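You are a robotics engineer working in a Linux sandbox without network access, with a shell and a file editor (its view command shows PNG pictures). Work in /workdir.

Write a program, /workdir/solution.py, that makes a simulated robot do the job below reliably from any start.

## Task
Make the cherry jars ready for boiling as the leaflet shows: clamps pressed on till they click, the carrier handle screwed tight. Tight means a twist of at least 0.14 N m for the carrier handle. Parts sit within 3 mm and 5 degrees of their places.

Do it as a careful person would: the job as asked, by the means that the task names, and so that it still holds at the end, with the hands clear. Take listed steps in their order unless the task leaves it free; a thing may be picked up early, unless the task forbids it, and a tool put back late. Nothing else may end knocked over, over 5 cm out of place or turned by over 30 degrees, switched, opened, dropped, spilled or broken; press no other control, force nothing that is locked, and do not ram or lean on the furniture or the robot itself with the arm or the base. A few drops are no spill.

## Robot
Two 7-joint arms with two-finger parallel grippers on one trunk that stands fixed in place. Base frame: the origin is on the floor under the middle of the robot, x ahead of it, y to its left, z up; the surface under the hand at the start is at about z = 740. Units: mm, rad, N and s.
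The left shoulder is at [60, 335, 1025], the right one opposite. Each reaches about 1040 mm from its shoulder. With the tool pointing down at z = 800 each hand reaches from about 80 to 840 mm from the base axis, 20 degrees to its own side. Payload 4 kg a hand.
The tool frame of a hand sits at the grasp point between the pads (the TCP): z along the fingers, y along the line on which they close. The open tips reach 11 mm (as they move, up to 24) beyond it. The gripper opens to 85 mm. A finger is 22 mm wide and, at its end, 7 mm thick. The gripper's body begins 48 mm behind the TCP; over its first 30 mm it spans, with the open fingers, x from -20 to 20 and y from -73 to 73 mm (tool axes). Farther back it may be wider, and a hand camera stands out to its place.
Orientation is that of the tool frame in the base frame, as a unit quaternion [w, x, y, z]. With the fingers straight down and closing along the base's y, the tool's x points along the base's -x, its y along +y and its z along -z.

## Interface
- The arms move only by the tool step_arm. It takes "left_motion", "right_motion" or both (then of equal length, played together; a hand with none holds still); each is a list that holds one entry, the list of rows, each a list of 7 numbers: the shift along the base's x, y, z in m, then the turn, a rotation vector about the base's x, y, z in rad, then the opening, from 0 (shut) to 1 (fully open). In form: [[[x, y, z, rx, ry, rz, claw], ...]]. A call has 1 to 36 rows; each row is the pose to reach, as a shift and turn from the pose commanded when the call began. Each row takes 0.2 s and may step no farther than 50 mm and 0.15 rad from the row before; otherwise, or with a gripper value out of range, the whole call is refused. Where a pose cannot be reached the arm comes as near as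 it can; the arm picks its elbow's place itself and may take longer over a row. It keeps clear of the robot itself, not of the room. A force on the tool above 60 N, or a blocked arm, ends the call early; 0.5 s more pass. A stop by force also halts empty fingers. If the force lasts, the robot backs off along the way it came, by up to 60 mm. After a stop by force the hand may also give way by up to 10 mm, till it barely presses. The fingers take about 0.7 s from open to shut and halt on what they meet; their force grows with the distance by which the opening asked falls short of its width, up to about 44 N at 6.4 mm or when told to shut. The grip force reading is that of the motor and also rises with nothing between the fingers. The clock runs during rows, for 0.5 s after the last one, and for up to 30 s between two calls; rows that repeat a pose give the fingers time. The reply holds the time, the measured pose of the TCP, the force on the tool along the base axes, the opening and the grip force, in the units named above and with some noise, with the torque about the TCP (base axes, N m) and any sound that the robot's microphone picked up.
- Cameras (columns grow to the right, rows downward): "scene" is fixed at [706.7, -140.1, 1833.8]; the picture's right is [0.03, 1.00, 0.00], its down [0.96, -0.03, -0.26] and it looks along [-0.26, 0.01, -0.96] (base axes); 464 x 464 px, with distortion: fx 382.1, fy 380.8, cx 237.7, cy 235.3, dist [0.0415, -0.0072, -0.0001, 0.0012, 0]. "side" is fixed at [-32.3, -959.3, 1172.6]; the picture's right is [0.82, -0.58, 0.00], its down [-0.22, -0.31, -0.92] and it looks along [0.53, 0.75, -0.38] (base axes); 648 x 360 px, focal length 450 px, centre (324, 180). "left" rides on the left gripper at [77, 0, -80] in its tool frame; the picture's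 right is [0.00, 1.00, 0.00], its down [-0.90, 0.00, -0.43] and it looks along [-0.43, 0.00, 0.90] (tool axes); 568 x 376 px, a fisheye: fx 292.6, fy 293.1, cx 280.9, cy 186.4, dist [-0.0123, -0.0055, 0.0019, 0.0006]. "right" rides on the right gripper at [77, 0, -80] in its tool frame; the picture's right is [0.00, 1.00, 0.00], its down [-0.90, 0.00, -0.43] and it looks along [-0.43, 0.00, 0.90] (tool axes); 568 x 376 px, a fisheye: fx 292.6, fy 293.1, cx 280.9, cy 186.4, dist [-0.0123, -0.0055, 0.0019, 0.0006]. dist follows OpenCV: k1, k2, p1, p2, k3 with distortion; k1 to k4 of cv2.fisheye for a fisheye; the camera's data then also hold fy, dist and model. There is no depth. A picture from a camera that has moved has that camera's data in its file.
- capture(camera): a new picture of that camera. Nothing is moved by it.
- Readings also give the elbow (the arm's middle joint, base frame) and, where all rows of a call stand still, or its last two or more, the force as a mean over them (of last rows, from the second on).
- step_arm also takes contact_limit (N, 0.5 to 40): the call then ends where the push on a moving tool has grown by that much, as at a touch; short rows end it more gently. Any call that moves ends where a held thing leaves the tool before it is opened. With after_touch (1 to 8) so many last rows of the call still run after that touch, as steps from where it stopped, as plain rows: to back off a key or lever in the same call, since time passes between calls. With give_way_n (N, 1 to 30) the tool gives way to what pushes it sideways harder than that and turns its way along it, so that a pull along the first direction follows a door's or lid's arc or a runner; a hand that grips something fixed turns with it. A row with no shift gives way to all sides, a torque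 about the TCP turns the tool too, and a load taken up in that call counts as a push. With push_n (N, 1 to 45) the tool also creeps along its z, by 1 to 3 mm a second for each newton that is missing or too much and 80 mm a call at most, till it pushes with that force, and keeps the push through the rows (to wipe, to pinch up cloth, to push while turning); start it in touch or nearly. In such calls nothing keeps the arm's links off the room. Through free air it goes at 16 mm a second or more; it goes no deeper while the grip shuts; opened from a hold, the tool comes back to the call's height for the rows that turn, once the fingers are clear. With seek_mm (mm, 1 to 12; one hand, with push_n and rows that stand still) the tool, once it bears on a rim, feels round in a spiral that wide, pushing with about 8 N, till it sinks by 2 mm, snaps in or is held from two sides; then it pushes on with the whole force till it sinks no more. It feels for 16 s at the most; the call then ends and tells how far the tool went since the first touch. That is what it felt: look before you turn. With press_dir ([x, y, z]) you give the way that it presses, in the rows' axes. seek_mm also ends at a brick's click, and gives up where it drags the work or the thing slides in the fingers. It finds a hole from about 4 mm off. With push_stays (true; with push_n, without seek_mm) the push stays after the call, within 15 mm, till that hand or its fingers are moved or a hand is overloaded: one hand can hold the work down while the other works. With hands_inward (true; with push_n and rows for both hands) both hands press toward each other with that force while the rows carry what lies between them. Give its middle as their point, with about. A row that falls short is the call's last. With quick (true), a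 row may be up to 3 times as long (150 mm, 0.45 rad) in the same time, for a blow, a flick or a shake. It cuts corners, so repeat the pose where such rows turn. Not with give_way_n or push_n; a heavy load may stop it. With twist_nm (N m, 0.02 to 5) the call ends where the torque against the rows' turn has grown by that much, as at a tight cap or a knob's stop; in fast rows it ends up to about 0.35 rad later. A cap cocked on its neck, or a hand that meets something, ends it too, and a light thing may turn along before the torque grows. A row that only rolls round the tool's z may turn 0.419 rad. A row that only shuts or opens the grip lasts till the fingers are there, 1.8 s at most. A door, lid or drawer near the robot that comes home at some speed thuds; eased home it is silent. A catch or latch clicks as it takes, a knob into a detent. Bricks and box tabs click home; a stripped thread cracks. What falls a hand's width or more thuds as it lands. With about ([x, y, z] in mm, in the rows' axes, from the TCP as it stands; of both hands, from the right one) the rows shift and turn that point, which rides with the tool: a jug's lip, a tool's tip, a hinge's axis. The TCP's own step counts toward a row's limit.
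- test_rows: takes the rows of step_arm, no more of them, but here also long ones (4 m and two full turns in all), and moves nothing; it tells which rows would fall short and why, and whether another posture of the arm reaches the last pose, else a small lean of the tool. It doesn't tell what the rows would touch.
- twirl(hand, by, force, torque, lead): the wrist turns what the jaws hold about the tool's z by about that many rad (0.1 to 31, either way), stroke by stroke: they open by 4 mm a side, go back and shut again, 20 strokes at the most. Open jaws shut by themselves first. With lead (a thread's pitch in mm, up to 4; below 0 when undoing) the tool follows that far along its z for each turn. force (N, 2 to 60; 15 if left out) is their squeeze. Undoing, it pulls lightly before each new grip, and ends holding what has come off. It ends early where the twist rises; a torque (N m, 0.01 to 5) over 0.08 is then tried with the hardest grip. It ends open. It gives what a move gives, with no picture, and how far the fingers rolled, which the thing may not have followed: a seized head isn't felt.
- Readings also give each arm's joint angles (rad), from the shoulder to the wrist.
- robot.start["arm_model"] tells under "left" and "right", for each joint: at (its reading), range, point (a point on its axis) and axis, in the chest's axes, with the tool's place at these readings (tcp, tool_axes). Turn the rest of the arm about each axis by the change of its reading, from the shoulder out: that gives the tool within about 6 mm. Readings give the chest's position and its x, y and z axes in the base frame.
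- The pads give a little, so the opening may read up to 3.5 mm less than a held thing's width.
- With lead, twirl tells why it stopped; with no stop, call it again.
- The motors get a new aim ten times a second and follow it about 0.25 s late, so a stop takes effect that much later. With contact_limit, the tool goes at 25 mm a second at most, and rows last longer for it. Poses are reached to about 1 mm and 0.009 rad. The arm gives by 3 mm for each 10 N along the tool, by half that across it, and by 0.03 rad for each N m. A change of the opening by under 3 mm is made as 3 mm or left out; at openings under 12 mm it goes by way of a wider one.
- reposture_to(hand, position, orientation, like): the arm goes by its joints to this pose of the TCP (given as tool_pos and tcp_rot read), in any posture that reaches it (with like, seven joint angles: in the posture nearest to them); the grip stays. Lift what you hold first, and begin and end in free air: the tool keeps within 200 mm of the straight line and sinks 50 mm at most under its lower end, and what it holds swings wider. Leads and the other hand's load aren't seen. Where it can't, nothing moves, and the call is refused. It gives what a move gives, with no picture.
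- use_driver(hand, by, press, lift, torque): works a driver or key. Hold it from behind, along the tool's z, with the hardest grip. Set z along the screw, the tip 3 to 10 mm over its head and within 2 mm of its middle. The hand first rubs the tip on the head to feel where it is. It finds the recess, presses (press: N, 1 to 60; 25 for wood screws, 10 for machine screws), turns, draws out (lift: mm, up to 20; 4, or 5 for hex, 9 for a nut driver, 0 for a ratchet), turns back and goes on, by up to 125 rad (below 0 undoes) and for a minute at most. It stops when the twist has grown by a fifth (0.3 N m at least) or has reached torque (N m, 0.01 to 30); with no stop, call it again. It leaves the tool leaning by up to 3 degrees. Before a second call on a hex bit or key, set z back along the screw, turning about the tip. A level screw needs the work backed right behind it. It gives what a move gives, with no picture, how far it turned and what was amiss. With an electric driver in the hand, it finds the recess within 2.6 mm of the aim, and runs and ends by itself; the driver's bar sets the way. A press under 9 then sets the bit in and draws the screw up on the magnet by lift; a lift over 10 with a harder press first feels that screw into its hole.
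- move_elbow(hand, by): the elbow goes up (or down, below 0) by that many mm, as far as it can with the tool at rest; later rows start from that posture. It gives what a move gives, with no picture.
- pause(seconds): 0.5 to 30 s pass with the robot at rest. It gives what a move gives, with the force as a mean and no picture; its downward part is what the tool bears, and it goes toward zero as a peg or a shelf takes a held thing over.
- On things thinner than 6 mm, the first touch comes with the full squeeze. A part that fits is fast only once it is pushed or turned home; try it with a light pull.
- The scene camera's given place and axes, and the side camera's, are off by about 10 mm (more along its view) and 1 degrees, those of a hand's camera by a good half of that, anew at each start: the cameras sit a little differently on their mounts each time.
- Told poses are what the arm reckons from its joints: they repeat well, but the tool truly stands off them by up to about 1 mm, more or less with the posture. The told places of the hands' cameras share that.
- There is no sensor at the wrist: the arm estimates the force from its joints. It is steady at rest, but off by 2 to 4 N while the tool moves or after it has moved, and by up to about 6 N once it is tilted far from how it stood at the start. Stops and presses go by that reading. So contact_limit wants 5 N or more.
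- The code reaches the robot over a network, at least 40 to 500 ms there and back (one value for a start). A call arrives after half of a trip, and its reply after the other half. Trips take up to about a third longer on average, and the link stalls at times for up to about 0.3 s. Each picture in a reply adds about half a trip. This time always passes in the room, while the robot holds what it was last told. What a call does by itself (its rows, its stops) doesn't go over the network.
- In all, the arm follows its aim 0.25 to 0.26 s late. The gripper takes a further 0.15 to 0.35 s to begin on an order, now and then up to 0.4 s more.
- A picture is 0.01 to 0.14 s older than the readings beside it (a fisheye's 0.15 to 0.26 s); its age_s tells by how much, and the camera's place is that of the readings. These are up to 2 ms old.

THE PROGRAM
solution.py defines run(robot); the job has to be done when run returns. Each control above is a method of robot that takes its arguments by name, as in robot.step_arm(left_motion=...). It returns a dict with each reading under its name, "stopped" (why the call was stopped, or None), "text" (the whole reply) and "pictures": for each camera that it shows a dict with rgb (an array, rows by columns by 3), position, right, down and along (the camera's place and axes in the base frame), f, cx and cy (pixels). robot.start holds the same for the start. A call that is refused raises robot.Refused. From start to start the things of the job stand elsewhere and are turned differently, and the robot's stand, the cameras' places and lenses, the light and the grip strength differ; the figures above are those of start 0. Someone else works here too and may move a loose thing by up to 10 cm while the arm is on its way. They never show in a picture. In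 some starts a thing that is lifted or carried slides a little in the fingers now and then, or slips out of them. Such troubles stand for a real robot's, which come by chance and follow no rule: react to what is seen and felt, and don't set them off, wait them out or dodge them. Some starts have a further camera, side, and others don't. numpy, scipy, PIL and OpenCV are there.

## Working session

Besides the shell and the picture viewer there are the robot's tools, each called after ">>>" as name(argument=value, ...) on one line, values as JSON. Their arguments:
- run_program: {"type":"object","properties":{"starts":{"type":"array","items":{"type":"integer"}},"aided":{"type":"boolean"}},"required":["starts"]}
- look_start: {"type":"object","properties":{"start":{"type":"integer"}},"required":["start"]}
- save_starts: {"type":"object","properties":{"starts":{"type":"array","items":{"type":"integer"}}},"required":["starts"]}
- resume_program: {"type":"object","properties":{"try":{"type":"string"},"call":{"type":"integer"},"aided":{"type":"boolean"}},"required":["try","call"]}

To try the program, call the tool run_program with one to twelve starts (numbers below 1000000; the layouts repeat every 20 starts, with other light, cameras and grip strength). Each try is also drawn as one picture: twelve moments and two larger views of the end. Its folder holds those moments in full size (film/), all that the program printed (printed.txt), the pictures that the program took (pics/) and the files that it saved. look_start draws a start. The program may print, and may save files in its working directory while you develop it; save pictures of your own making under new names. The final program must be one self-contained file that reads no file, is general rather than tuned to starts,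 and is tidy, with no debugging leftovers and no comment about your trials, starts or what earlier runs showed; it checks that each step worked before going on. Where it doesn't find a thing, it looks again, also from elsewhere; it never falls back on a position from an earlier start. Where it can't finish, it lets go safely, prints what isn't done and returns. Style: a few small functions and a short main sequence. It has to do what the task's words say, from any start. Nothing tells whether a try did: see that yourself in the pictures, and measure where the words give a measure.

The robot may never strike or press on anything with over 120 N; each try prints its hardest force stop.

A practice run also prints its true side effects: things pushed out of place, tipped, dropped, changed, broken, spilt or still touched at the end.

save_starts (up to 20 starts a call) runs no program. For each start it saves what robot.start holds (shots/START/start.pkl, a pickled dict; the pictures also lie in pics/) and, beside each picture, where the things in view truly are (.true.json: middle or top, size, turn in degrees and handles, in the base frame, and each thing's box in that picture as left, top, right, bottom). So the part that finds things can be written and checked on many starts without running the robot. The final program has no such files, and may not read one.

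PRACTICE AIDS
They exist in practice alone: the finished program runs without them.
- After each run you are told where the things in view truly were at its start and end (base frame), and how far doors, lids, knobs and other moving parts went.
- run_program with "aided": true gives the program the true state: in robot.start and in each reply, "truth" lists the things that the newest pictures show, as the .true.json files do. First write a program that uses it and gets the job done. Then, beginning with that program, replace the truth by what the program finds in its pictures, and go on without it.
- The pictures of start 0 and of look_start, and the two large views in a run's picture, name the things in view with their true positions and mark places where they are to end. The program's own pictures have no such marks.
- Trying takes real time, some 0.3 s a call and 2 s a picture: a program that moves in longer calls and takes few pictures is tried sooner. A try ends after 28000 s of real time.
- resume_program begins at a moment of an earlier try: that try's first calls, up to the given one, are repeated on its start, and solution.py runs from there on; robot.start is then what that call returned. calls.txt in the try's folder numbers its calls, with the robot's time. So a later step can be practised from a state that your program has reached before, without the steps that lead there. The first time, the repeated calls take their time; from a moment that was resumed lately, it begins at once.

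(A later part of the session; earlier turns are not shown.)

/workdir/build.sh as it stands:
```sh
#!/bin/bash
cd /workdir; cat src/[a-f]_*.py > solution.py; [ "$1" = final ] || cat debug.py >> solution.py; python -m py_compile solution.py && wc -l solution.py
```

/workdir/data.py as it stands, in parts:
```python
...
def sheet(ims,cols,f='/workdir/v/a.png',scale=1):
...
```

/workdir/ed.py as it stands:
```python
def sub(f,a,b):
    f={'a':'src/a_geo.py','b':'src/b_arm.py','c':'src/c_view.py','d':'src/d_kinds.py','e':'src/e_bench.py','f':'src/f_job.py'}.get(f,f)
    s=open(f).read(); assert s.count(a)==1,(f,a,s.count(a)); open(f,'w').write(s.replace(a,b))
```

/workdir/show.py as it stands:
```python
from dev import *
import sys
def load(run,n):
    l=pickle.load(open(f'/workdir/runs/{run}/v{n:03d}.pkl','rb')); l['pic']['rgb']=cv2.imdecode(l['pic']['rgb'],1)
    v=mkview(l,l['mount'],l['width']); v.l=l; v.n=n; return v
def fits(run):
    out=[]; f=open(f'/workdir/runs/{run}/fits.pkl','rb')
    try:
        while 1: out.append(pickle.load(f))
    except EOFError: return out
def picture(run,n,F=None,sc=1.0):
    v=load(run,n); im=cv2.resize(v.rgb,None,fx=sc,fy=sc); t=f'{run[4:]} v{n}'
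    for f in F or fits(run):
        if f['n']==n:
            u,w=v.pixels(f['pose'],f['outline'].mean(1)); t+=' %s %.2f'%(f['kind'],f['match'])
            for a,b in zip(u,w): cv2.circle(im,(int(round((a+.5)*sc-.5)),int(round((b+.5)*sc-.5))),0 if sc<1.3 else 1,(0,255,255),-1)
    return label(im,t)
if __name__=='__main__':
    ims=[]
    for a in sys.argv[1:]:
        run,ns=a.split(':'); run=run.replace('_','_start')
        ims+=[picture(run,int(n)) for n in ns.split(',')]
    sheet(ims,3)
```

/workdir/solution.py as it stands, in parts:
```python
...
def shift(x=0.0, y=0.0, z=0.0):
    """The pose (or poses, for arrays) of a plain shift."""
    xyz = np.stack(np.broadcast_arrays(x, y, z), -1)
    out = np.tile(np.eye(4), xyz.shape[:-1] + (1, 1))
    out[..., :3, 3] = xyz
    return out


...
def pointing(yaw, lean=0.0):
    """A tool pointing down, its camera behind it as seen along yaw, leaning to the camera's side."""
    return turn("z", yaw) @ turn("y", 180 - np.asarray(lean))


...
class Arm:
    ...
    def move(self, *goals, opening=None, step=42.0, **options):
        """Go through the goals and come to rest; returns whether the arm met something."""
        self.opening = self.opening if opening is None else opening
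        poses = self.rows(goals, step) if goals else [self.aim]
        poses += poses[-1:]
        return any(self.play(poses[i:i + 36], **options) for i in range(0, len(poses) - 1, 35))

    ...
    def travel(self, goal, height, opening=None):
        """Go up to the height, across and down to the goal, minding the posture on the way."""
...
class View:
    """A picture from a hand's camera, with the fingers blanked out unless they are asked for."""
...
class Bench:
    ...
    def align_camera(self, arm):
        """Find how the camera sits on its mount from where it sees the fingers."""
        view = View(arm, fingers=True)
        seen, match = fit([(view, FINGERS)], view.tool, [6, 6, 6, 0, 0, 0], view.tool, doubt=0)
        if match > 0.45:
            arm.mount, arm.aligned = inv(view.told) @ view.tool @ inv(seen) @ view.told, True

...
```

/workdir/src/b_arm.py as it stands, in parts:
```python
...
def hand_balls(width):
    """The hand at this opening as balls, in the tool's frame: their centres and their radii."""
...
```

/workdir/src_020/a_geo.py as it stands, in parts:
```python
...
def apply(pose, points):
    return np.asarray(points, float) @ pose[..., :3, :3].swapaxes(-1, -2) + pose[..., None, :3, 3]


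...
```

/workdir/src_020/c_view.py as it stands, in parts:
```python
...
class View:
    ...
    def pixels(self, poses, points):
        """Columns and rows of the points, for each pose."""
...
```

View /workdir/runs/021_start40/film.png

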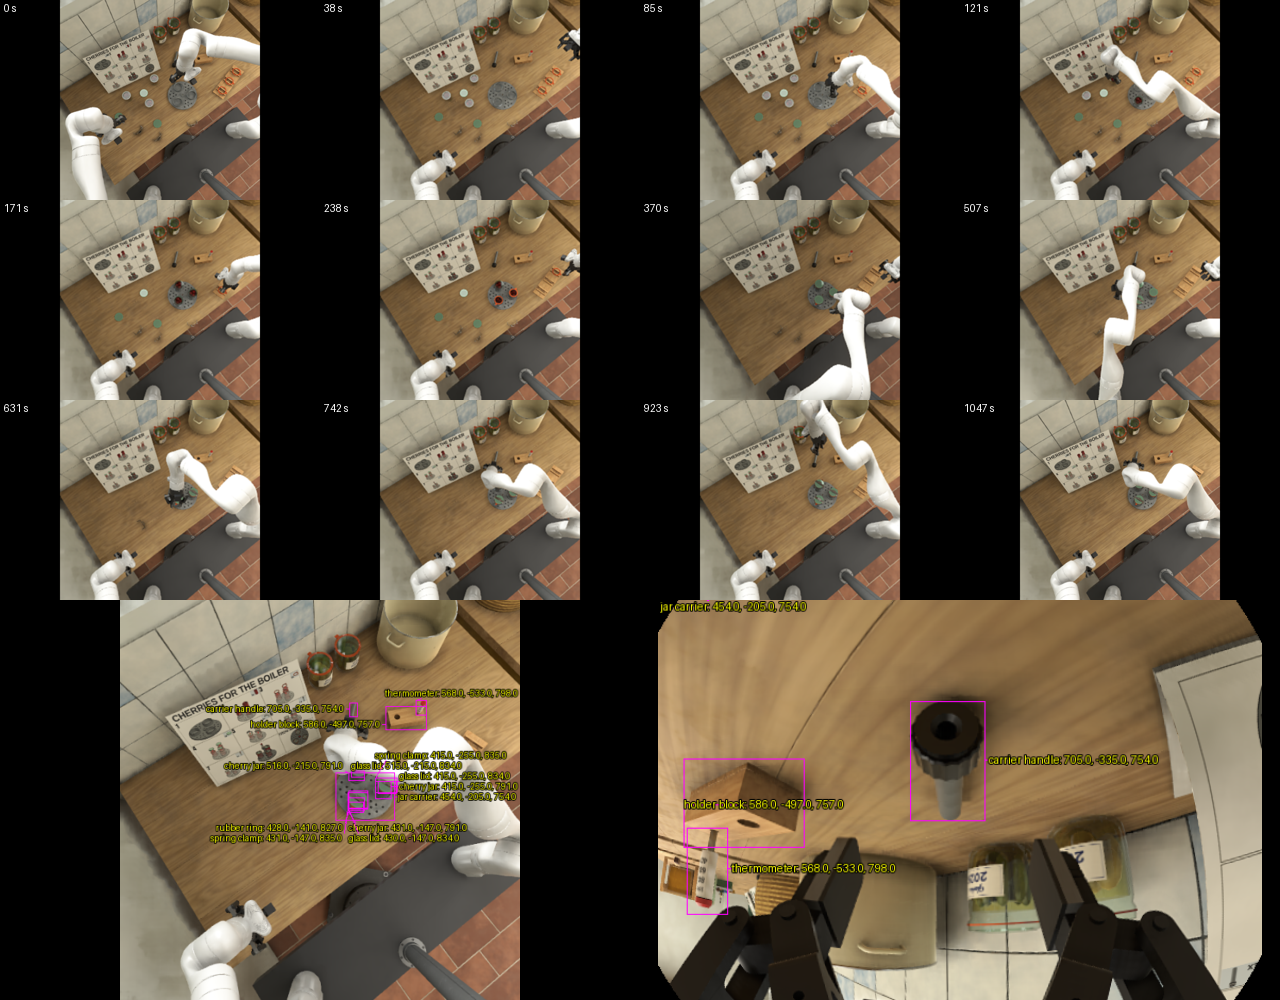

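```bash
cd /workdir && ./build.sh && cat >> solution.py <<'E'

def do_job(b):
    L, R = b.left, b.right
    L.travel(shift(450, 150, 1000) @ pointing(90), 1000); b.align_camera(L)
    R.travel(shift(450, -130, 900) @ pointing(-90), 1000)
    L.travel(shift(450, 40, 1040) @ pointing(-80, 45), 1040)
    out = []
    for yaw, w in ((-90, 85), (-135, 40), (180, 40), (90, 20), (0, 85)):
        try:
            R.travel(shift(470, -130, 900) @ pointing(yaw), 900, w); R.move()
            out.append((View(L).n, R.pose, R.width))
        except Setback as e: print(e)
    _pk.dump(out, open('hand.pkl', 'wb'))
E
awk '/install handle/{p=1} p' runs/021_start31/dbg.txt | grep -v "touch" | head -50 | cut -c1-140
```

```text
1231 solution.py
 793 install handle(685.8 -206.0 748.8 y-122 t86) seat(413.3 -238.8 754.0 y179 t0)
 793 take right handle(685.8 -206.0 748.8 y-122 t86)  
 805   v99 look handle (684.7 -207.7 748.8 y-122 t86) m0.65 d [-0.9 -1.8  0. ] [0.  0.  0.2]
 807   v100 look handle (684.9 -207.6 748.8 y-122 t86) m0.64 d [-0.2  0.3  0. ] [ 0.   0.  -0.3]
 812   -> True (619.3 -312.2 766.5 y58 t41) w32.7
 812 set_down right seat(666.3 -205.0 740.0 y120 t0)
 821   v101 carry handle (666.2 -205.0 889.3 y120 t1) m0.63 d [-0.8 -0.2  1.4] [ 0.2  0.7 -0.2]
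 826   -> None (661.4 -196.8 864.9 y-59 t46) w32.7
 829 take right handle(666.3 -205.0 740.0 y-150 t0)  
 835   v102 look handle (666.7 -205.3 740.0 y-150 t0) m0.71 d [ 0.4 -0.3  0. ] [0. 0. 0.]
 837   v103 look handle (666.7 -205.4 740.0 y-150 t0) m0.73 d [ 0.  -0.1  0. ] [0. 0. 0.]
 841   -> True (666.9 -205.2 869.9 y30 t0) w33.3
 841 set_down right seat(413.3 -238.8 754.0 y-61 t0)
 846   v104 carry handle (415.8 -242.8 889.9 y-61 t2) m0.69 d [-0.6 -0.3  0.2] [-0.4 -1.8 -0. ]
 848   v105 look carrier (413.3 -239.1 740.0 y179 t0) m0.62 d [-0.  -0.3  0. ] [0. 0. 0.]
 903 SETBACK the handle does not go into its place
 903 let_go
 903 set_down right seat(666.7 -205.4 740.0 y-150 t0)
 908   v106 carry handle (666.6 -207.0 890.0 y-150 t1) m0.73 d [-0.7 -0.3 -0.1] [-0.2  0.   0. ]
 914   -> None (667.6 -205.3 869.9 y30 t0) w33.3
 918 find_again handle(667.6 -205.3 740.0 y-150 t0) 
 926   v107,108 tri handle (667.9 -205.2 740.0 y12 t0) m0.65
 926 install handle(667.9 -205.2 740.0 y12 t0) seat(413.3 -239.1 754.0 y179 t0)
 926 take right handle(667.9 -205.2 740.0 y87 t0)  
 935   v109 look handle (667.7 -205.1 740.0 y87 t0) m0.65 d [-0.2  0.1  0. ] [ 0.  0. -0.]
 936   v110 look handle (668.0 -205.2 740.0 y87 t0) m0.70 d [ 0.3 -0.1  0. ] [ 0.  0. -0.]
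 941   -> True (667.8 -204.8 870.3 y-93 t0) w33.3
 941 set_down right seat(413.3 -239.1 754.0 y-76 t0)
 952   v111 carry handle (413.9 -239.7 889.0 y-76 t0) m0.66 d [ 0.  -0.1  0.7] [-0.  -0.3 -0. ]
 954   v112 look carrier (413.4 -238.8 740.0 y179 t0) m0.71 d [0.1 0.3 0. ] [ 0.  0. -0.]
 958   -> None (413.3 -239.4 889.5 y104 t0) w33.3
 958 screw_tight right
1088    ! right (413.2 -238.2 886.0 y-7 t0) w50.5 [-1. -1. -2.] the twist at the wrist rose to the torque asked for
1091   v113 look carrier (412.6 -238.1 740.0 y179 t0) m0.58 d [-0.8  0.7  0. ] [0.  0.  0.1]
1091   v113 check handle (412.2 -237.9 754.0 y179 t0) m0.61 d [ 0.3 -0.3  0. ] [0. 0. 0.]
1091 install thermometer(646.0 -510.0 745.0 y104 t0) seat(412.6 -238.1 830.0 y179 t0)
1091 take right thermometer(646.0 -510.0 745.0 y179 t0)  
1098   v114 look thermometer (645.4 -512.2 745.0 y179 t0) m0.51 d [-0.6 -2.2  0. ] [ 0.  0. -0.]
1100   v115 look thermometer (645.5 -512.2 745.0 y179 t0) m0.50 d [ 0. -0.  0.] [ 0.  0. -0.]
1105   -> True (645.5 -512.4 845.0 y-1 t0) w17.5
1105 set_down right seat(412.6 -238.1 830.0 y-91 t0)
1111   v116 carry thermometer (412.2 -237.1 916.3 y-91 t1) m0.42 d [-0.6 -0.5  0.6] [ 0.3  0.6 -0.1]
1112   v117 look carrier (413.2 -238.1 740.0 y179 t0) m0.70 d [0.6 0.  0. ] [ 0.   0.  -0.1]
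1120   -> None (413.5 -237.9 930.1 y89 t1) w17.5
1123   v118 look carrier (413.2 -238.3 740.0 y179 t0) m0.68 d [ 0.  -0.2  0. ] [ 0.  0. -0.]
1123   v118 check thermometer (413.6 -238.5 830.0 y179 t0) m0.52 d [-0.4  0.2  0. ] [ 0.  0. -0.]
1125 cpu 62.742845399
```

>>> run_program(starts=[0])

```text
start 0: the program ran to its end; ended at 73 s after 42 calls; force stops 0; side effects: none; picture: runs/022_start0/film.png
truly, at the start (base frame, mm): jar carrier middle [454.0, -205.0, 754.0], turned 21.0 degrees; cherry jar middle [532.0, 22.0, 781.0], turned 64.0 degrees; rubber ring middle [310.0, -451.0, 763.0], turned -75.0 degrees; glass lid middle [590.0, 245.0, 745.0], turned -19.0 degrees; cherry jar middle [654.0, -105.0, 781.0], turned 173.0 degrees; rubber ring middle [333.0, -538.0, 763.0], turned -75.0 degrees; glass lid middle [631.0, 8.0, 745.0], turned -151.0 degrees; cherry jar middle [664.0, 116.0, 781.0], turned -96.0 degrees; rubber ring middle [356.0, -625.0, 763.0], turned -75.0 degrees; glass lid middle [395.0, 57.0, 745.0], turned -76.0 degrees; thermometer middle [569.0, -533.0, 798.0], turned -116.0 degrees; spring clamp middle [252.0, -136.0, 747.0], turned -115.0 degrees; spring clamp middle [319.0, 108.0, 747.0], turned -79.0 degrees; spring clamp middle [430.0, 187.0, 747.0], turned -78.0 degrees; carrier handle middle [706.0, -334.0, 754.0], turned 28.0 degrees; leaflet middle [840.0, -9.0, 873.0], turned -99.0 degrees
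truly, at the end (base frame, mm): jar carrier middle [454.0, -205.0, 754.0], turned 21.0 degrees; cherry jar middle [532.0, 22.0, 781.0], turned 64.0 degrees; rubber ring middle [310.0, -451.0, 763.0], turned -75.0 degrees; glass lid middle [590.0, 245.0, 745.0], turned -19.0 degrees; cherry jar middle [654.0, -105.0, 781.0], turned 173.0 degrees; rubber ring middle [333.0, -538.0, 763.0], turned -75.0 degrees; glass lid middle [631.0, 8.0, 745.0], turned -151.0 degrees; cherry jar middle [664.0, 116.0, 781.0], turned -96.0 degrees; rubber ring middle [356.0, -625.0, 763.0], turned -75.0 degrees; glass lid middle [395.0, 57.0, 745.0], turned -76.0 degrees; thermometer middle [569.0, -533.0, 798.0], turned -116.0 degrees; spring clamp middle [252.0, -136.0, 747.0], turned -115.0 degrees; spring clamp middle [319.0, 108.0, 747.0], turned -79.0 degrees; spring clamp middle [430.0, 187.0, 747.0], turned -78.0 degrees; carrier handle middle [706.0, -334.0, 754.0], turned 28.0 degrees; leaflet middle [840.0, -9.0, 873.0], turned -99.0 degrees
The jars are ready for boiling.
```

```bash
cd /workdir && cat > t25.py <<'E'
from show import *
H=pickle.load(open('runs/022_start0/hand.pkl','rb')); ims=[]
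for n,pose,w in H:
    v=load('022_start0',n); sc=1.5; im=cv2.resize(v.rgb,None,fx=sc,fy=sc,interpolation=cv2.INTER_CUBIC)
    C,Rr=hand_balls(w); P=apply(pose,C)
    for p,r in zip(P,Rr):
        d=(p-v.eye)/norm(p-v.eye); a=np.cross(d,[0,0,1.]); a/=norm(a); b=np.cross(d,a); t=np.linspace(0,2*np.pi,40)
        u,x=v.pixels(shift(),p+r*(np.outer(np.cos(t),a)+np.outer(np.sin(t),b)))
        cv2.polylines(im,[(np.column_stack([u,x])*sc).round().astype(np.int32)],True,(0,255,255),1)
    ims.append(im[::-1,::-1][:,150:750].copy())
sheet(ims,3)
E
python t25.py
```

```text
(no output)
```

View /workdir/v/a.png

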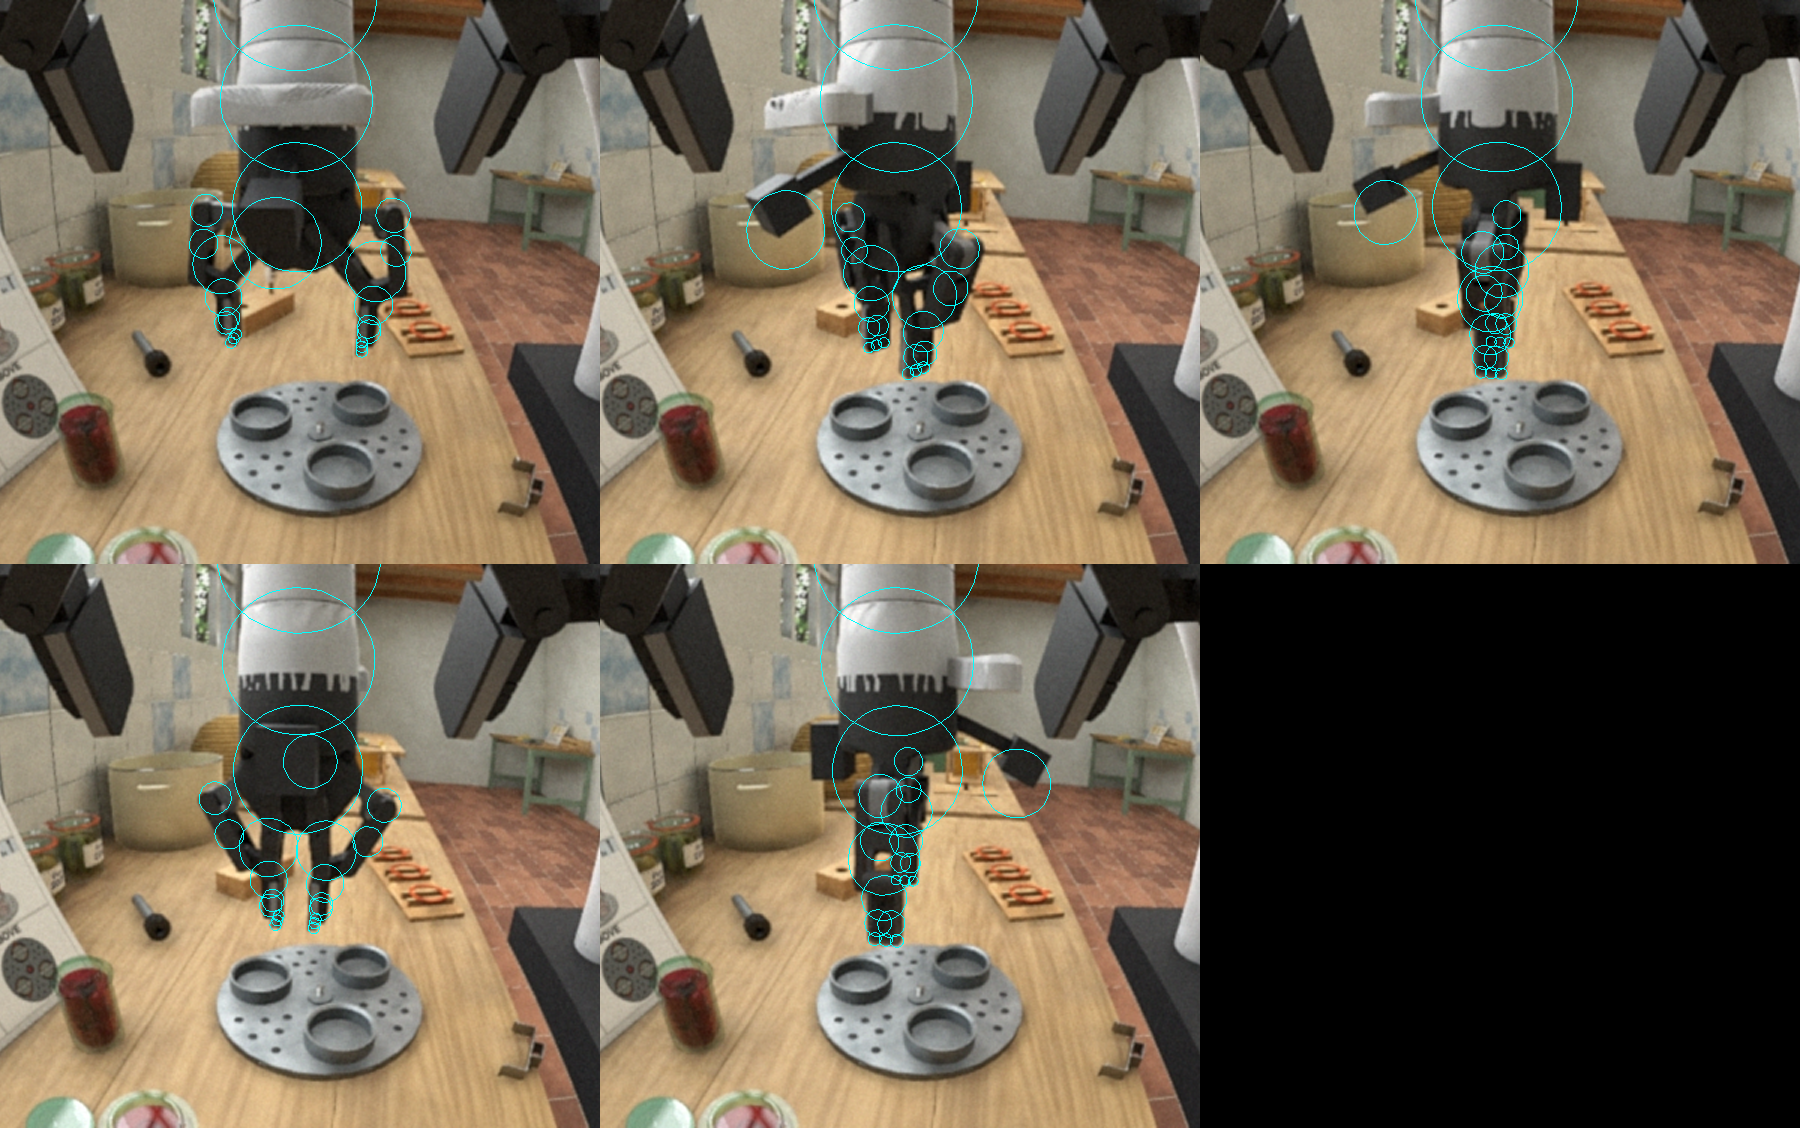

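```bash
cd /workdir && python - <<'E'
from ed import sub
sub('b','''    body = [(0, 0, -90, 42), (77, 0, -85, 22), (0, 0, -160, 48), (0, 0, -230, 52), (0, 0, -310, 62)]
''','''    body = [(0, 0, -95, 42), (0, 0, -130, 42), (0, 0, -170, 44), (0, 0, -230, 52), (0, 0, -310, 62)]
    body += [(81, 0, -95, 22), (-40, 0, -100, 24)] + [(62, y, -155, 19) for y in (-33, -11, 11, 33)]
''')
E
cat zoom.py; grep -h "carry handle" runs/021_*/dbg.txt | cut -c1-110; grep -h "carry thermo" runs/021_*/dbg.txt | cut -c1-110; awk '/left the tool/{p=1} p' runs/021_start37/dbg.txt | head -24 | cut -c1-130;  grep -B8 -m1 "left the tool" runs/021_start37/dbg.txt | cut -c1-130
```

```text
from show import *
def crop(run,n,pt,half=70,sc=3,over=True):
    run=run.replace('_','_start'); v=load(run,n); u,w=v.pixels(shift(),np.array([pt],float)); u,w=int(u[0]),int(w[0])
    im=picture(run,n,sc=sc) if over else cv2.resize(v.rgb,None,fx=sc,fy=sc,interpolation=cv2.INTER_CUBIC)
    im=np.pad(im,((half*sc,)*2,(half*sc,)*2,(0,0)))
    return label(np.ascontiguousarray(im[w*sc:(w+2*half)*sc,u*sc:(u+2*half)*sc]),f'{run[9:]} v{n}')
 821   v101 carry handle (666.2 -205.0 889.3 y120 t1) m0.63 d [-0.8 -0.2  1.4] [ 0.2  0.7 -0.2]
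 846   v104 carry handle (415.8 -242.8 889.9 y-61 t2) m0.69 d [-0.6 -0.3  0.2] [-0.4 -1.8 -0. ]
 908   v106 carry handle (666.6 -207.0 890.0 y-150 t1) m0.73 d [-0.7 -0.3 -0.1] [-0.2  0.   0. ]
 952   v111 carry handle (413.9 -239.7 889.0 y-76 t0) m0.66 d [ 0.  -0.1  0.7] [-0.  -0.3 -0. ]
 625   v95 carry handle (471.8 -204.5 890.5 y120 t1) m0.57 d [-0.9  0.1  0.9] [-0.2  0.7  0.2]
 648   v98 carry handle (677.2 -348.2 889.7 y-103 t1) m0.62 d [0.3 0.  0.4] [ 0.3 -0.2  0.1]
 614   v92 carry handle (589.0 -106.4 891.8 y135 t3) m0.46 d [ 0.6  0.4 -0.2] [-0.3  3.5 -0.2]
 633   v95 carry handle (524.5 -288.7 889.5 y-174 t0) m0.67 d [-0.6 -0.1  0.3] [-0.2 -0.3  0. ]
 664   v98 carry handle (598.3 -59.4 908.9 y90 t86) m0.15 d [0.6 0.1 1.5] [-0.   0.5 -0. ]
 714   v101 carry handle (599.4 -22.8 890.6 y75 t4) m0.42 d [ 0.8  0.1 -0.4] [ 0.1 -3.7 -0.2]
 752   v105 carry handle (564.6 -213.8 890.0 y157 t1) m0.60 d [-0.3  0.  -0.1] [ 0.3 -0.5  0.1]
1156   v149 carry handle (663.3 -343.2 892.2 y120 t1) m0.36 d [ 1.7 -0.  -1.5] [-0.  -1.5 -0.3]
1184   v152 carry handle (462.2 -251.2 887.6 y80 t2) m0.52 d [-0.8  0.1  2.9] [-0.1 -1.8  0. ]
 586   v89 carry handle (605.9 -30.1 888.7 y150 t1) m0.59 d [-0.2 -0.1  1. ] [ 0.   0.3 -0.1]
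 611   v92 carry handle (629.9 -216.3 890.1 y-118 t2) m0.64 d [0.1 0.6 0.3] [ 0.  -1.8  0.2]
 633   v92 carry handle (571.2 5.0 891.6 y165 t1) m0.45 d [ 1.7  0.2 -1.4] [-0.1 -1.7 -0. ]
 655   v95 carry handle (510.1 -175.5 888.9 y84 t0) m0.59 d [-0.7  0.2  0.9] [ 0.1 -0.5 -0.1]
1111   v116 carry thermometer (412.2 -237.1 916.3 y-91 t1) m0.42 d [-0.6 -0.5  0.6] [ 0.3  0.6 -0.1]
 814   v107 carry thermometer (677.8 -346.4 915.6 y-148 t0) m0.39 d [-0.2  0.   1.1] [0.1 0.1 0. ]
 783   v100 carry thermometer (526.0 -288.3 917.0 y171 t0) m0.44 d [-0.4  0.2  0. ] [-0.3  0.2  0. ]
 919   v110 carry thermometer (566.9 -212.9 917.7 y-158 t1) m0.39 d [-0.4 -0.2 -0.8] [0.1 0.7 0. ]
1354   v157 carry thermometer (460.9 -255.2 916.1 y79 t1) m0.48 d [-0.4 -0.   0.5] [0.2 0.8 0. ]
 779   v97 carry thermometer (630.9 -213.8 917.0 y-163 t1) m0.39 d [-1.   0.2  0.1] [-0.2  0.5 -0. ]
 823   v100 carry thermometer (510.1 -176.8 916.3 y114 t1) m0.44 d [-0.5 -0.1  0.4] [ 0.1  1.1 -0.1]
 110    ! right (572.7 -218.1 942.7 y-96 t0) w13.3 [-0. -0. -0.] row 7 (right hand): the held thing left the tool heard: thud
 110 SETBACK the right hand was stopped in row 7 (right hand): the held thing left the tool; the commanded pose is now the measure
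 110 let_go
 113 find_again jar(572.5 -218.1 740.0 y87 t0) 
 121   v22,23 tri jar (655.5 -218.3 767.0 y-162 t88) m0.58
 121 install jar(655.5 -218.3 767.0 y-162 t88) seat(419.8 -304.8 750.0 y20 t0)
 121 take left jar(655.5 -218.3 767.0 y-162 t88)  
 146   v24 look jar (656.1 -218.4 767.0 y-162 t88) m0.57 d [0.5 0.1 0. ] [ 0.  -0.  -0.3]
 148   v25 look jar (655.9 -218.1 767.0 y-162 t88) m0.61 d [-0.1  0.   0. ] [-0.  -0.   0.3]
 152   -> True (610.1 -231.7 775.8 y33 t45) w53.6
 152 set_down left seat(598.8 -170.0 740.0 y75 t0)
 163   v26 carry jar (598.8 -170.3 865.9 y75 t0) m0.35 d [0.6 0.1 1.3] [ 0.1 -0.1 -0.2]
 168   -> None (600.6 -163.3 785.3 y75 t45) w53.6
 170 take right jar(598.8 -170.0 740.0 y-75 t0)  
 190   v27 look jar (598.3 -171.9 740.0 y-75 t0) m0.53 d [-0.5 -1.9  0. ] [0. 0. 0.]
 192   v28 look jar (598.5 -172.0 740.0 y-75 t0) m0.49 d [ 0.1 -0.   0. ] [0. 0. 0.]
 196   -> True (598.8 -171.9 815.3 y105 t0) w58.4
 196 set_down right seat(419.8 -304.8 750.0 y80 t0)
 206   v29 carry jar (420.4 -303.6 868.0 y80 t1) m0.24 d [-0.6 -0.1 -0.2] [ 0.2 -0.2 -0.1]
 208   v30 look carrier (460.6 -255.6 740.0 y20 t0) m0.48 d [-0.7  0.4  0. ] [0.  0.  0.1]
 212    ! right (419.1 -305.5 825.3 y-100 t0) w58.4 [-3. -0. -2.] row 11 (right hand): touch
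 212   -> None (419.1 -305.5 825.3 y-100 t0) w58.4
 214   v31 look carrier (460.7 -255.6 740.0 y20 t0) m0.78 d [ 0.1 -0.   0. ] [ 0.   0.  -0.1]
 214   v31 check jar (419.0 -304.9 750.0 y20 t0) m0.52 d [-0.3 -0.5  0. ] [ 0.  0. -0.]
  98   v19 look carrier (461.3 -256.0 740.0 y20 t0) m0.77 d [-0.3 -0.7  0. ] [0.  0.  0.1]
  98   v19 check jar (439.8 -196.5 750.0 y20 t0) m0.50 d [-0.2 -0.7  0. ] [0. 0. 0.]
  98 install jar(661.1 -170.1 740.0 y12 t0) seat(419.8 -304.8 750.0 y20 t0)
  98 take right jar(661.1 -170.1 740.0 y87 t0)  
 102   v20 look jar (660.2 -169.1 740.0 y87 t0) m0.58 d [-1.  1.  0.] [ 0.  0. -0.]
 104   v21 look jar (660.2 -168.9 740.0 y87 t0) m0.48 d [0.  0.1 0. ] [ 0.  0. -0.]
 108   -> True (660.3 -169.3 815.1 y-93 t0) w59.1
 108 set_down right seat(419.8 -304.8 750.0 y80 t0)
 110    ! right (572.7 -218.1 942.7 y-96 t0) w13.3 [-0. -0. -0.] row 7 (right hand): the held thing left the tool heard: thud
```

```bash
cd /workdir && ./build.sh && wc -l src/*.py solution.py && cat src/a_geo.py src/b_arm.py
```

```text
1232 solution.py
    83 src/a_geo.py
   197 src/b_arm.py
   131 src/c_view.py
   303 src/d_kinds.py
    81 src/e_bench.py
   358 src/f_job.py
  1232 solution.py
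  2385 total
"""Get three cherry jars ready for the boiler, in the leaflet's order.

Jars into the carrier's cups, then rings, lids and clamps onto the jars, then
the handle onto the carrier's stud and the thermometer into the handle.
Poses are 4 x 4 matrices in the base frame; lengths are mm, angles degrees.
"""
from contextlib import suppress
from dataclasses import dataclass, field, replace

import cv2
import numpy as np
from numpy.linalg import inv, norm
from scipy.optimize import least_squares
from scipy.spatial.transform import Rotation

TABLE = 740.0


class Setback(Exception):
    """A step did not work out."""


class Stuck(Setback):
    """An arm's joints are at their end."""


class Lost(Setback):
    """A part is not where it was."""


# ---------------------------------------------------------------- geometry

def shift(x=0.0, y=0.0, z=0.0):
    """The pose (or poses, for arrays) of a plain shift."""
    xyz = np.stack(np.broadcast_arrays(x, y, z), -1)
    out = np.tile(np.eye(4), xyz.shape[:-1] + (1, 1))
    out[..., :3, 3] = xyz
    return out


def turn(axis, degrees):
    """The pose (or poses, for an array) of a turn about 'x', 'y' or 'z'."""
    angle = np.radians(degrees)
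    i, j = {"x": (1, 2), "y": (2, 0), "z": (0, 1)}[axis]
    out = np.tile(np.eye(4), angle.shape + (1, 1))
    out[..., i, i] = out[..., j, j] = np.cos(angle)
    out[..., j, i], out[..., i, j] = np.sin(angle), -np.sin(angle)
    return out


def nudge(six):
    """The pose (or poses) of a shift and a rotation vector, given as six numbers."""
    out = shift(*six.T[:3])
    out[..., :3, :3] = Rotation.from_rotvec(six[..., 3:], degrees=True).as_matrix()
    return out


def every(first, second):
    """All products of two sets of poses."""
    return (first.reshape(-1, 1, 4, 4) @ second.reshape(1, -1, 4, 4)).reshape(-1, 4, 4)


def apply(pose, points):
    return np.asarray(points, float) @ pose[..., :3, :3].swapaxes(-1, -2) + pose[..., None, :3, 3]


def gap(a, b):
    """The level distance between two poses."""
    return norm(a[..., :2, 3] - b[..., :2, 3], axis=-1)


def heading(vector):
    return np.degrees(np.arctan2(vector[..., 1], vector[..., 0]))


def wrap(degrees):
    return (degrees + 180) % 360 - 180


def pointing(yaw, lean=0.0):
    """A tool pointing down, its camera behind it as seen along yaw, leaning to the camera's side."""
    return turn("z", yaw) @ turn("y", 180 - np.asarray(lean))


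# -------------------------------------------------------------------- arms

UPPER_ARM, FOREARM, WRIST_TO_TCP = 420.8, 314.3, 310.0
MOST_BEND = 108.0
RESTS = {"left": (315, 330, 885), "right": (300, -540, 930)}
ROW_UNITS = np.repeat([0.001, np.pi / 180], 3)
FULL_OPENING = 85.0
CAMERA = shift(77, 0, -80)


def tip_reach(width):
    """How far the finger tips stand beyond the TCP at this opening."""
    return np.sqrt(57.0 ** 2 - (width / 2 - 6.3) ** 2) - 33.0


def finger_blocks(width):
    """The corners of the blocks that make up the fingers at this opening, in the tool's frame."""
    tip, half = tip_reach(width), width / 2
    sizes = [(11.5, (half - 0.5, half + 8), (tip - 40, tip)), (11, (half, half + 16), (tip - 40, tip - 9)),
             (18, (0.8 * half, half + 26), (-70, tip - 40)), (38, (0, 40), (-70, -62))]
    return np.array([[(a, side * b, c) for a in (-x, x) for b in ys for c in zs]
                     for x, ys, zs in sizes for side in (1, -1)])


def hand_balls(width):
    """The hand at this opening as balls, in the tool's frame: their centres and their radii."""
    tip, half = tip_reach(width), width / 2
    finger = [(x, half + 4, tip - 4, 4) for x in (-7, 0, 7)] + [(x, half + 8, tip - 18, 8) for x in (-4, 4)]
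    finger += [(0, half + 10, tip - 36, 13), (0, half + 10, tip - 60, 20)]
    finger += [(0, 42 + 0.27 * width, -38 - 0.3 * width, 10), (0, 55 + 0.08 * width, -64 - 0.27 * width, 11)]
    body = [(0, 0, -95, 42), (0, 0, -130, 42), (0, 0, -170, 44), (0, 0, -230, 52), (0, 0, -310, 62)]
    body += [(81, 0, -95, 22), (-40, 0, -100, 24)] + [(62, y, -155, 19) for y in (-33, -11, 11, 33)]
    balls = np.vstack([finger, np.array(finger) * [1, -1, 1, 1], body])
    return balls[:, :3], balls[:, 3]


def motion(start, end):
    """The shift and the rotation vector that lead from one pose to the other."""
    spin = Rotation.from_matrix(end[:3, :3] @ start[:3, :3].T).as_rotvec(degrees=True)
    return np.concatenate([end[:3, 3] - start[:3, 3], spin])


def level_range(height):
    """How near to the shoulder and how far from it the wrist may be, at this height over it."""
    upright_arm = 58 + np.sqrt(np.maximum(FOREARM ** 2 - (UPPER_ARM - 4 - height) ** 2, 0))
    folded, stretched = (np.sqrt(np.maximum(span ** 2 - height ** 2, 0)) for span in (260, 729))
    return np.maximum(upright_arm, folded), stretched


class Arm:
    def __init__(self, robot, side):
        self.robot, self.side = robot, side
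        self.sign = 1 if side == "left" else -1
        self.shoulder = np.array([60.0, 335.0 * self.sign, 1025.0])
        self.rest = shift(*RESTS[side]) @ pointing(90 * self.sign)
        self.mount, self.aligned, self.load = np.eye(4), False, None
        self.opening, self.sounds = FULL_OPENING, []
        self.note(robot.start)

    def note(self, reply):
        """Take over the readings of a reply."""
        w, x, y, z = reply[self.side + "_tcp_rot"]
        self.pose = shift(*reply[self.side + "_tool_pos"])
        self.pose[:3, :3] = Rotation.from_quat([x, y, z, w]).as_matrix()
        self.width = reply[self.side + "_width"]
        self.joints = np.degrees(reply[self.side + "_joint angles"])
        self.elbow = np.array(reply[self.side + "_elbow"])
        self.sounds += [line for line in reply["text"].splitlines() if "heard" in line]
        self.aim, self.stopped = self.pose, reply.get("stopped") or ""
        self.fell_short = "out of reach" in reply["text"]

    def call(self, control, **arguments):
        try:
            self.note(control(**arguments))
        except self.robot.Refused as refusal:
            raise Setback(f"a call was refused ({refusal})") from refusal

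    def wrist(self, poses):
        """The wrist's place, from the shoulder."""
        return poses[..., :3, 3] - WRIST_TO_TCP * poses[..., :3, 2] - self.shoulder

    def posture(self, poses):
        """Span from shoulder to wrist, and the wrist's swing, bend and roll, with the elbow up."""
        wrist = self.wrist(poses)
        span = norm(wrist, axis=-1)
        fold = (span ** 2 + FOREARM ** 2 - UPPER_ARM ** 2) / (2 * span * FOREARM)
        slope = np.arcsin(wrist[..., 2] / span) - np.arccos(np.clip(fold, -1, 1))
        forearm = turn("z", heading(wrist)) @ turn("y", 90 - np.degrees(slope))
        tool = forearm[..., :3, :3].swapaxes(-1, -2) @ poses[..., :3, :3]
        bend = np.degrees(np.arccos(np.clip(tool[..., 2, 2], -1, 1)))
        roll = np.degrees(np.arctan2(-tool[..., 2, 1], -tool[..., 2, 0])) % 360
        return span, heading(tool[..., 2]), bend, roll

    def strain(self, poses):
        """How awkward these poses are for the arm; infinite where it should not go."""
        span, swing, bend, roll = self.posture(poses)
        wrist = self.wrist(poses)
        level, (nearest, farthest) = norm(wrist[..., :2], axis=-1), level_range(wrist[..., 2])
        x, y, _ = np.moveaxis(wrist + self.shoulder, -1, 0)
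        parked = shift(*RESTS["right" if self.side == "left" else "left"])
        own_side = (gap(shift(x, y), parked) > 240) & (gap(poses, parked) > 150) & (x > 210) & (y < 380)
        fine = (own_side & (level > nearest + 4) & (level < farthest - 4) & (abs(swing) < 115)
                & (bend > 11) & (bend < MOST_BEND - 1) & (abs(roll - 180) < 155))
        cost = np.maximum(span - 670, 0) / 50 + np.maximum(abs(roll - 180) - 125, 0) / 30
        return np.where(fine, cost + np.maximum(32 - bend, 0) / 8, np.inf)

    def eased(self, place, yaw, pitch, bank):
        """The tool's pose, leaning less and moved level as far as the arm's joints call for."""
        share = np.linspace(1, 0, 21)
        tools = shift(*place) @ turn("z", yaw) @ turn("y", share * pitch) @ turn("x", share * bank) @ pointing(0)
        tool = tools[np.argmax(self.posture(tools)[2] < MOST_BEND)]
        wrist = self.wrist(tool)
        level = norm(wrist[:2])
        return shift(*wrist[:2] * (np.clip(level, *level_range(wrist[2])) / level - 1)) @ tool

    def path(self, goals, step):
        """Poses a step apart through the goals; the wrist rolls the way that its joint allows."""
        start, roll = self.aim, 180 - self.sign * self.joints[6]
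        for goal in goals:
            first, last = (Rotation.from_matrix((p @ pointing(0))[:3, :3]).as_euler("ZYX", degrees=True)
                           for p in (start, goal))
            angles = wrap(last - first)
            if abs(angles).max() > 5 or gap(start, goal) > 40:
                end_roll = self.posture(goal)[3]
                needed = end_roll - roll + wrap(heading(self.wrist(goal)) - heading(self.wrist(start)))
                angles[0], roll = needed + wrap(angles[0] - needed), end_roll
            way = goal[:3, 3] - start[:3, 3]
            count = int(np.ceil(max(norm(way) / step, norm(angles) / 7.5, 1e-3)))
            for part in np.arange(1, count + 1) / count:
                yield self.eased(start[:3, 3] + part * way, *(first + part * angles))
            start = goal

    def rows(self, goals, step):
        """The path, filled in where it goes too far for one row."""
        out = [self.aim]
        for pose in self.path(goals, step):
            last, way = out[-1], motion(out[-1], pose)
            count = int(max(norm(way[:3]) / 48, norm(way[3:]) / 8.3)) + 1
            out += [shift(*last[:3, 3]) @ nudge(way * (i + 1) / count) @ shift(*-last[:3, 3]) @ last for i in range(count)]
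        return out[1:]

    def play(self, poses, **options):
        """Send the poses as rows; returns whether the arm met something, if the options let it."""
        rows = [[*motion(self.aim, pose) * ROW_UNITS, self.opening / FULL_OPENING] for pose in poses]
        self.call(self.robot.step_arm, **{self.side + "_motion": [np.array(rows).tolist()]}, **options)
        miss = self.pose[:3, 3] - poses[-1][:3, 3]
        if "left the tool" in self.stopped or self.stopped and not options:
            raise Setback(f"the {self.side} hand was {self.stopped}")
        if self.fell_short and norm(miss) > 3:
            raise Stuck(f"the {self.side} arm did not get there")
        if not self.stopped:
            self.aim = shift(*0.3 * miss * (norm(miss) < 2.5)) @ poses[-1]
        return bool(self.stopped)

    def move(self, *goals, opening=None, step=42.0, **options):
        """Go through the goals and come to rest; returns whether the arm met something."""
        self.opening = self.opening if opening is None else opening
        poses = self.rows(goals, step) if goals else [self.aim]
        poses += poses[-1:]
        return any(self.play(poses[i:i + 36], **options) for i in range(0, len(poses) - 1, 35))

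    def lift(self, by, **options):
        return self.move(shift(z=by) @ self.aim, **options)

    def raise_elbow(self):
        """Keep the elbow over the arm's line, away from the wall and from the trunk."""
        wrist = self.wrist(self.pose)
        aside = (self.elbow - self.shoulder) @ [-wrist[1], wrist[0], 0] / np.hypot(*wrist[:2])
        if abs(aside) > (30 if self.elbow[1] > 345 else 80):
            self.call(self.robot.move_elbow, hand=self.side, by=150)

    def unwind(self, goal):
        """Go to the goal joint by joint, into the usual posture."""
        *_, pose = self.path([goal], 1000)
        _, _, bend, roll = self.posture(pose)
        like = [-self.sign * heading(self.wrist(pose)), 35, 0, 95, 0, bend, self.sign * (180 - roll)]
        self.call(self.robot.reposture_to, hand=self.side, position=pose[:3, 3].tolist(), like=np.radians(like).tolist(),
                  orientation=np.roll(Rotation.from_matrix(pose[:3, :3]).as_quat(), 1).tolist())

    def travel(self, goal, height, opening=None):
        """Go up to the height, across and down to the goal, minding the posture on the way."""
        self.opening = self.opening if opening is None else opening
        up, across = (shift(z=max(height - pose[2, 3], 0)) @ pose for pose in (self.aim, goal))
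        poses, stretch = self.rows([up, across], 42), 4 if self.side == "left" else 18
        try:
            for i in range(0, len(poses), stretch):
                self.raise_elbow()
                self.play(poses[i:i + stretch])
            twisted = self.joints[1] < 0 or abs(self.joints[4]) > 150
        except Stuck:
            twisted = True
        if twisted:
            with suppress(Stuck):
                self.lift(50)
            self.unwind(shift(z=50) @ across)
        self.move(goal)
```

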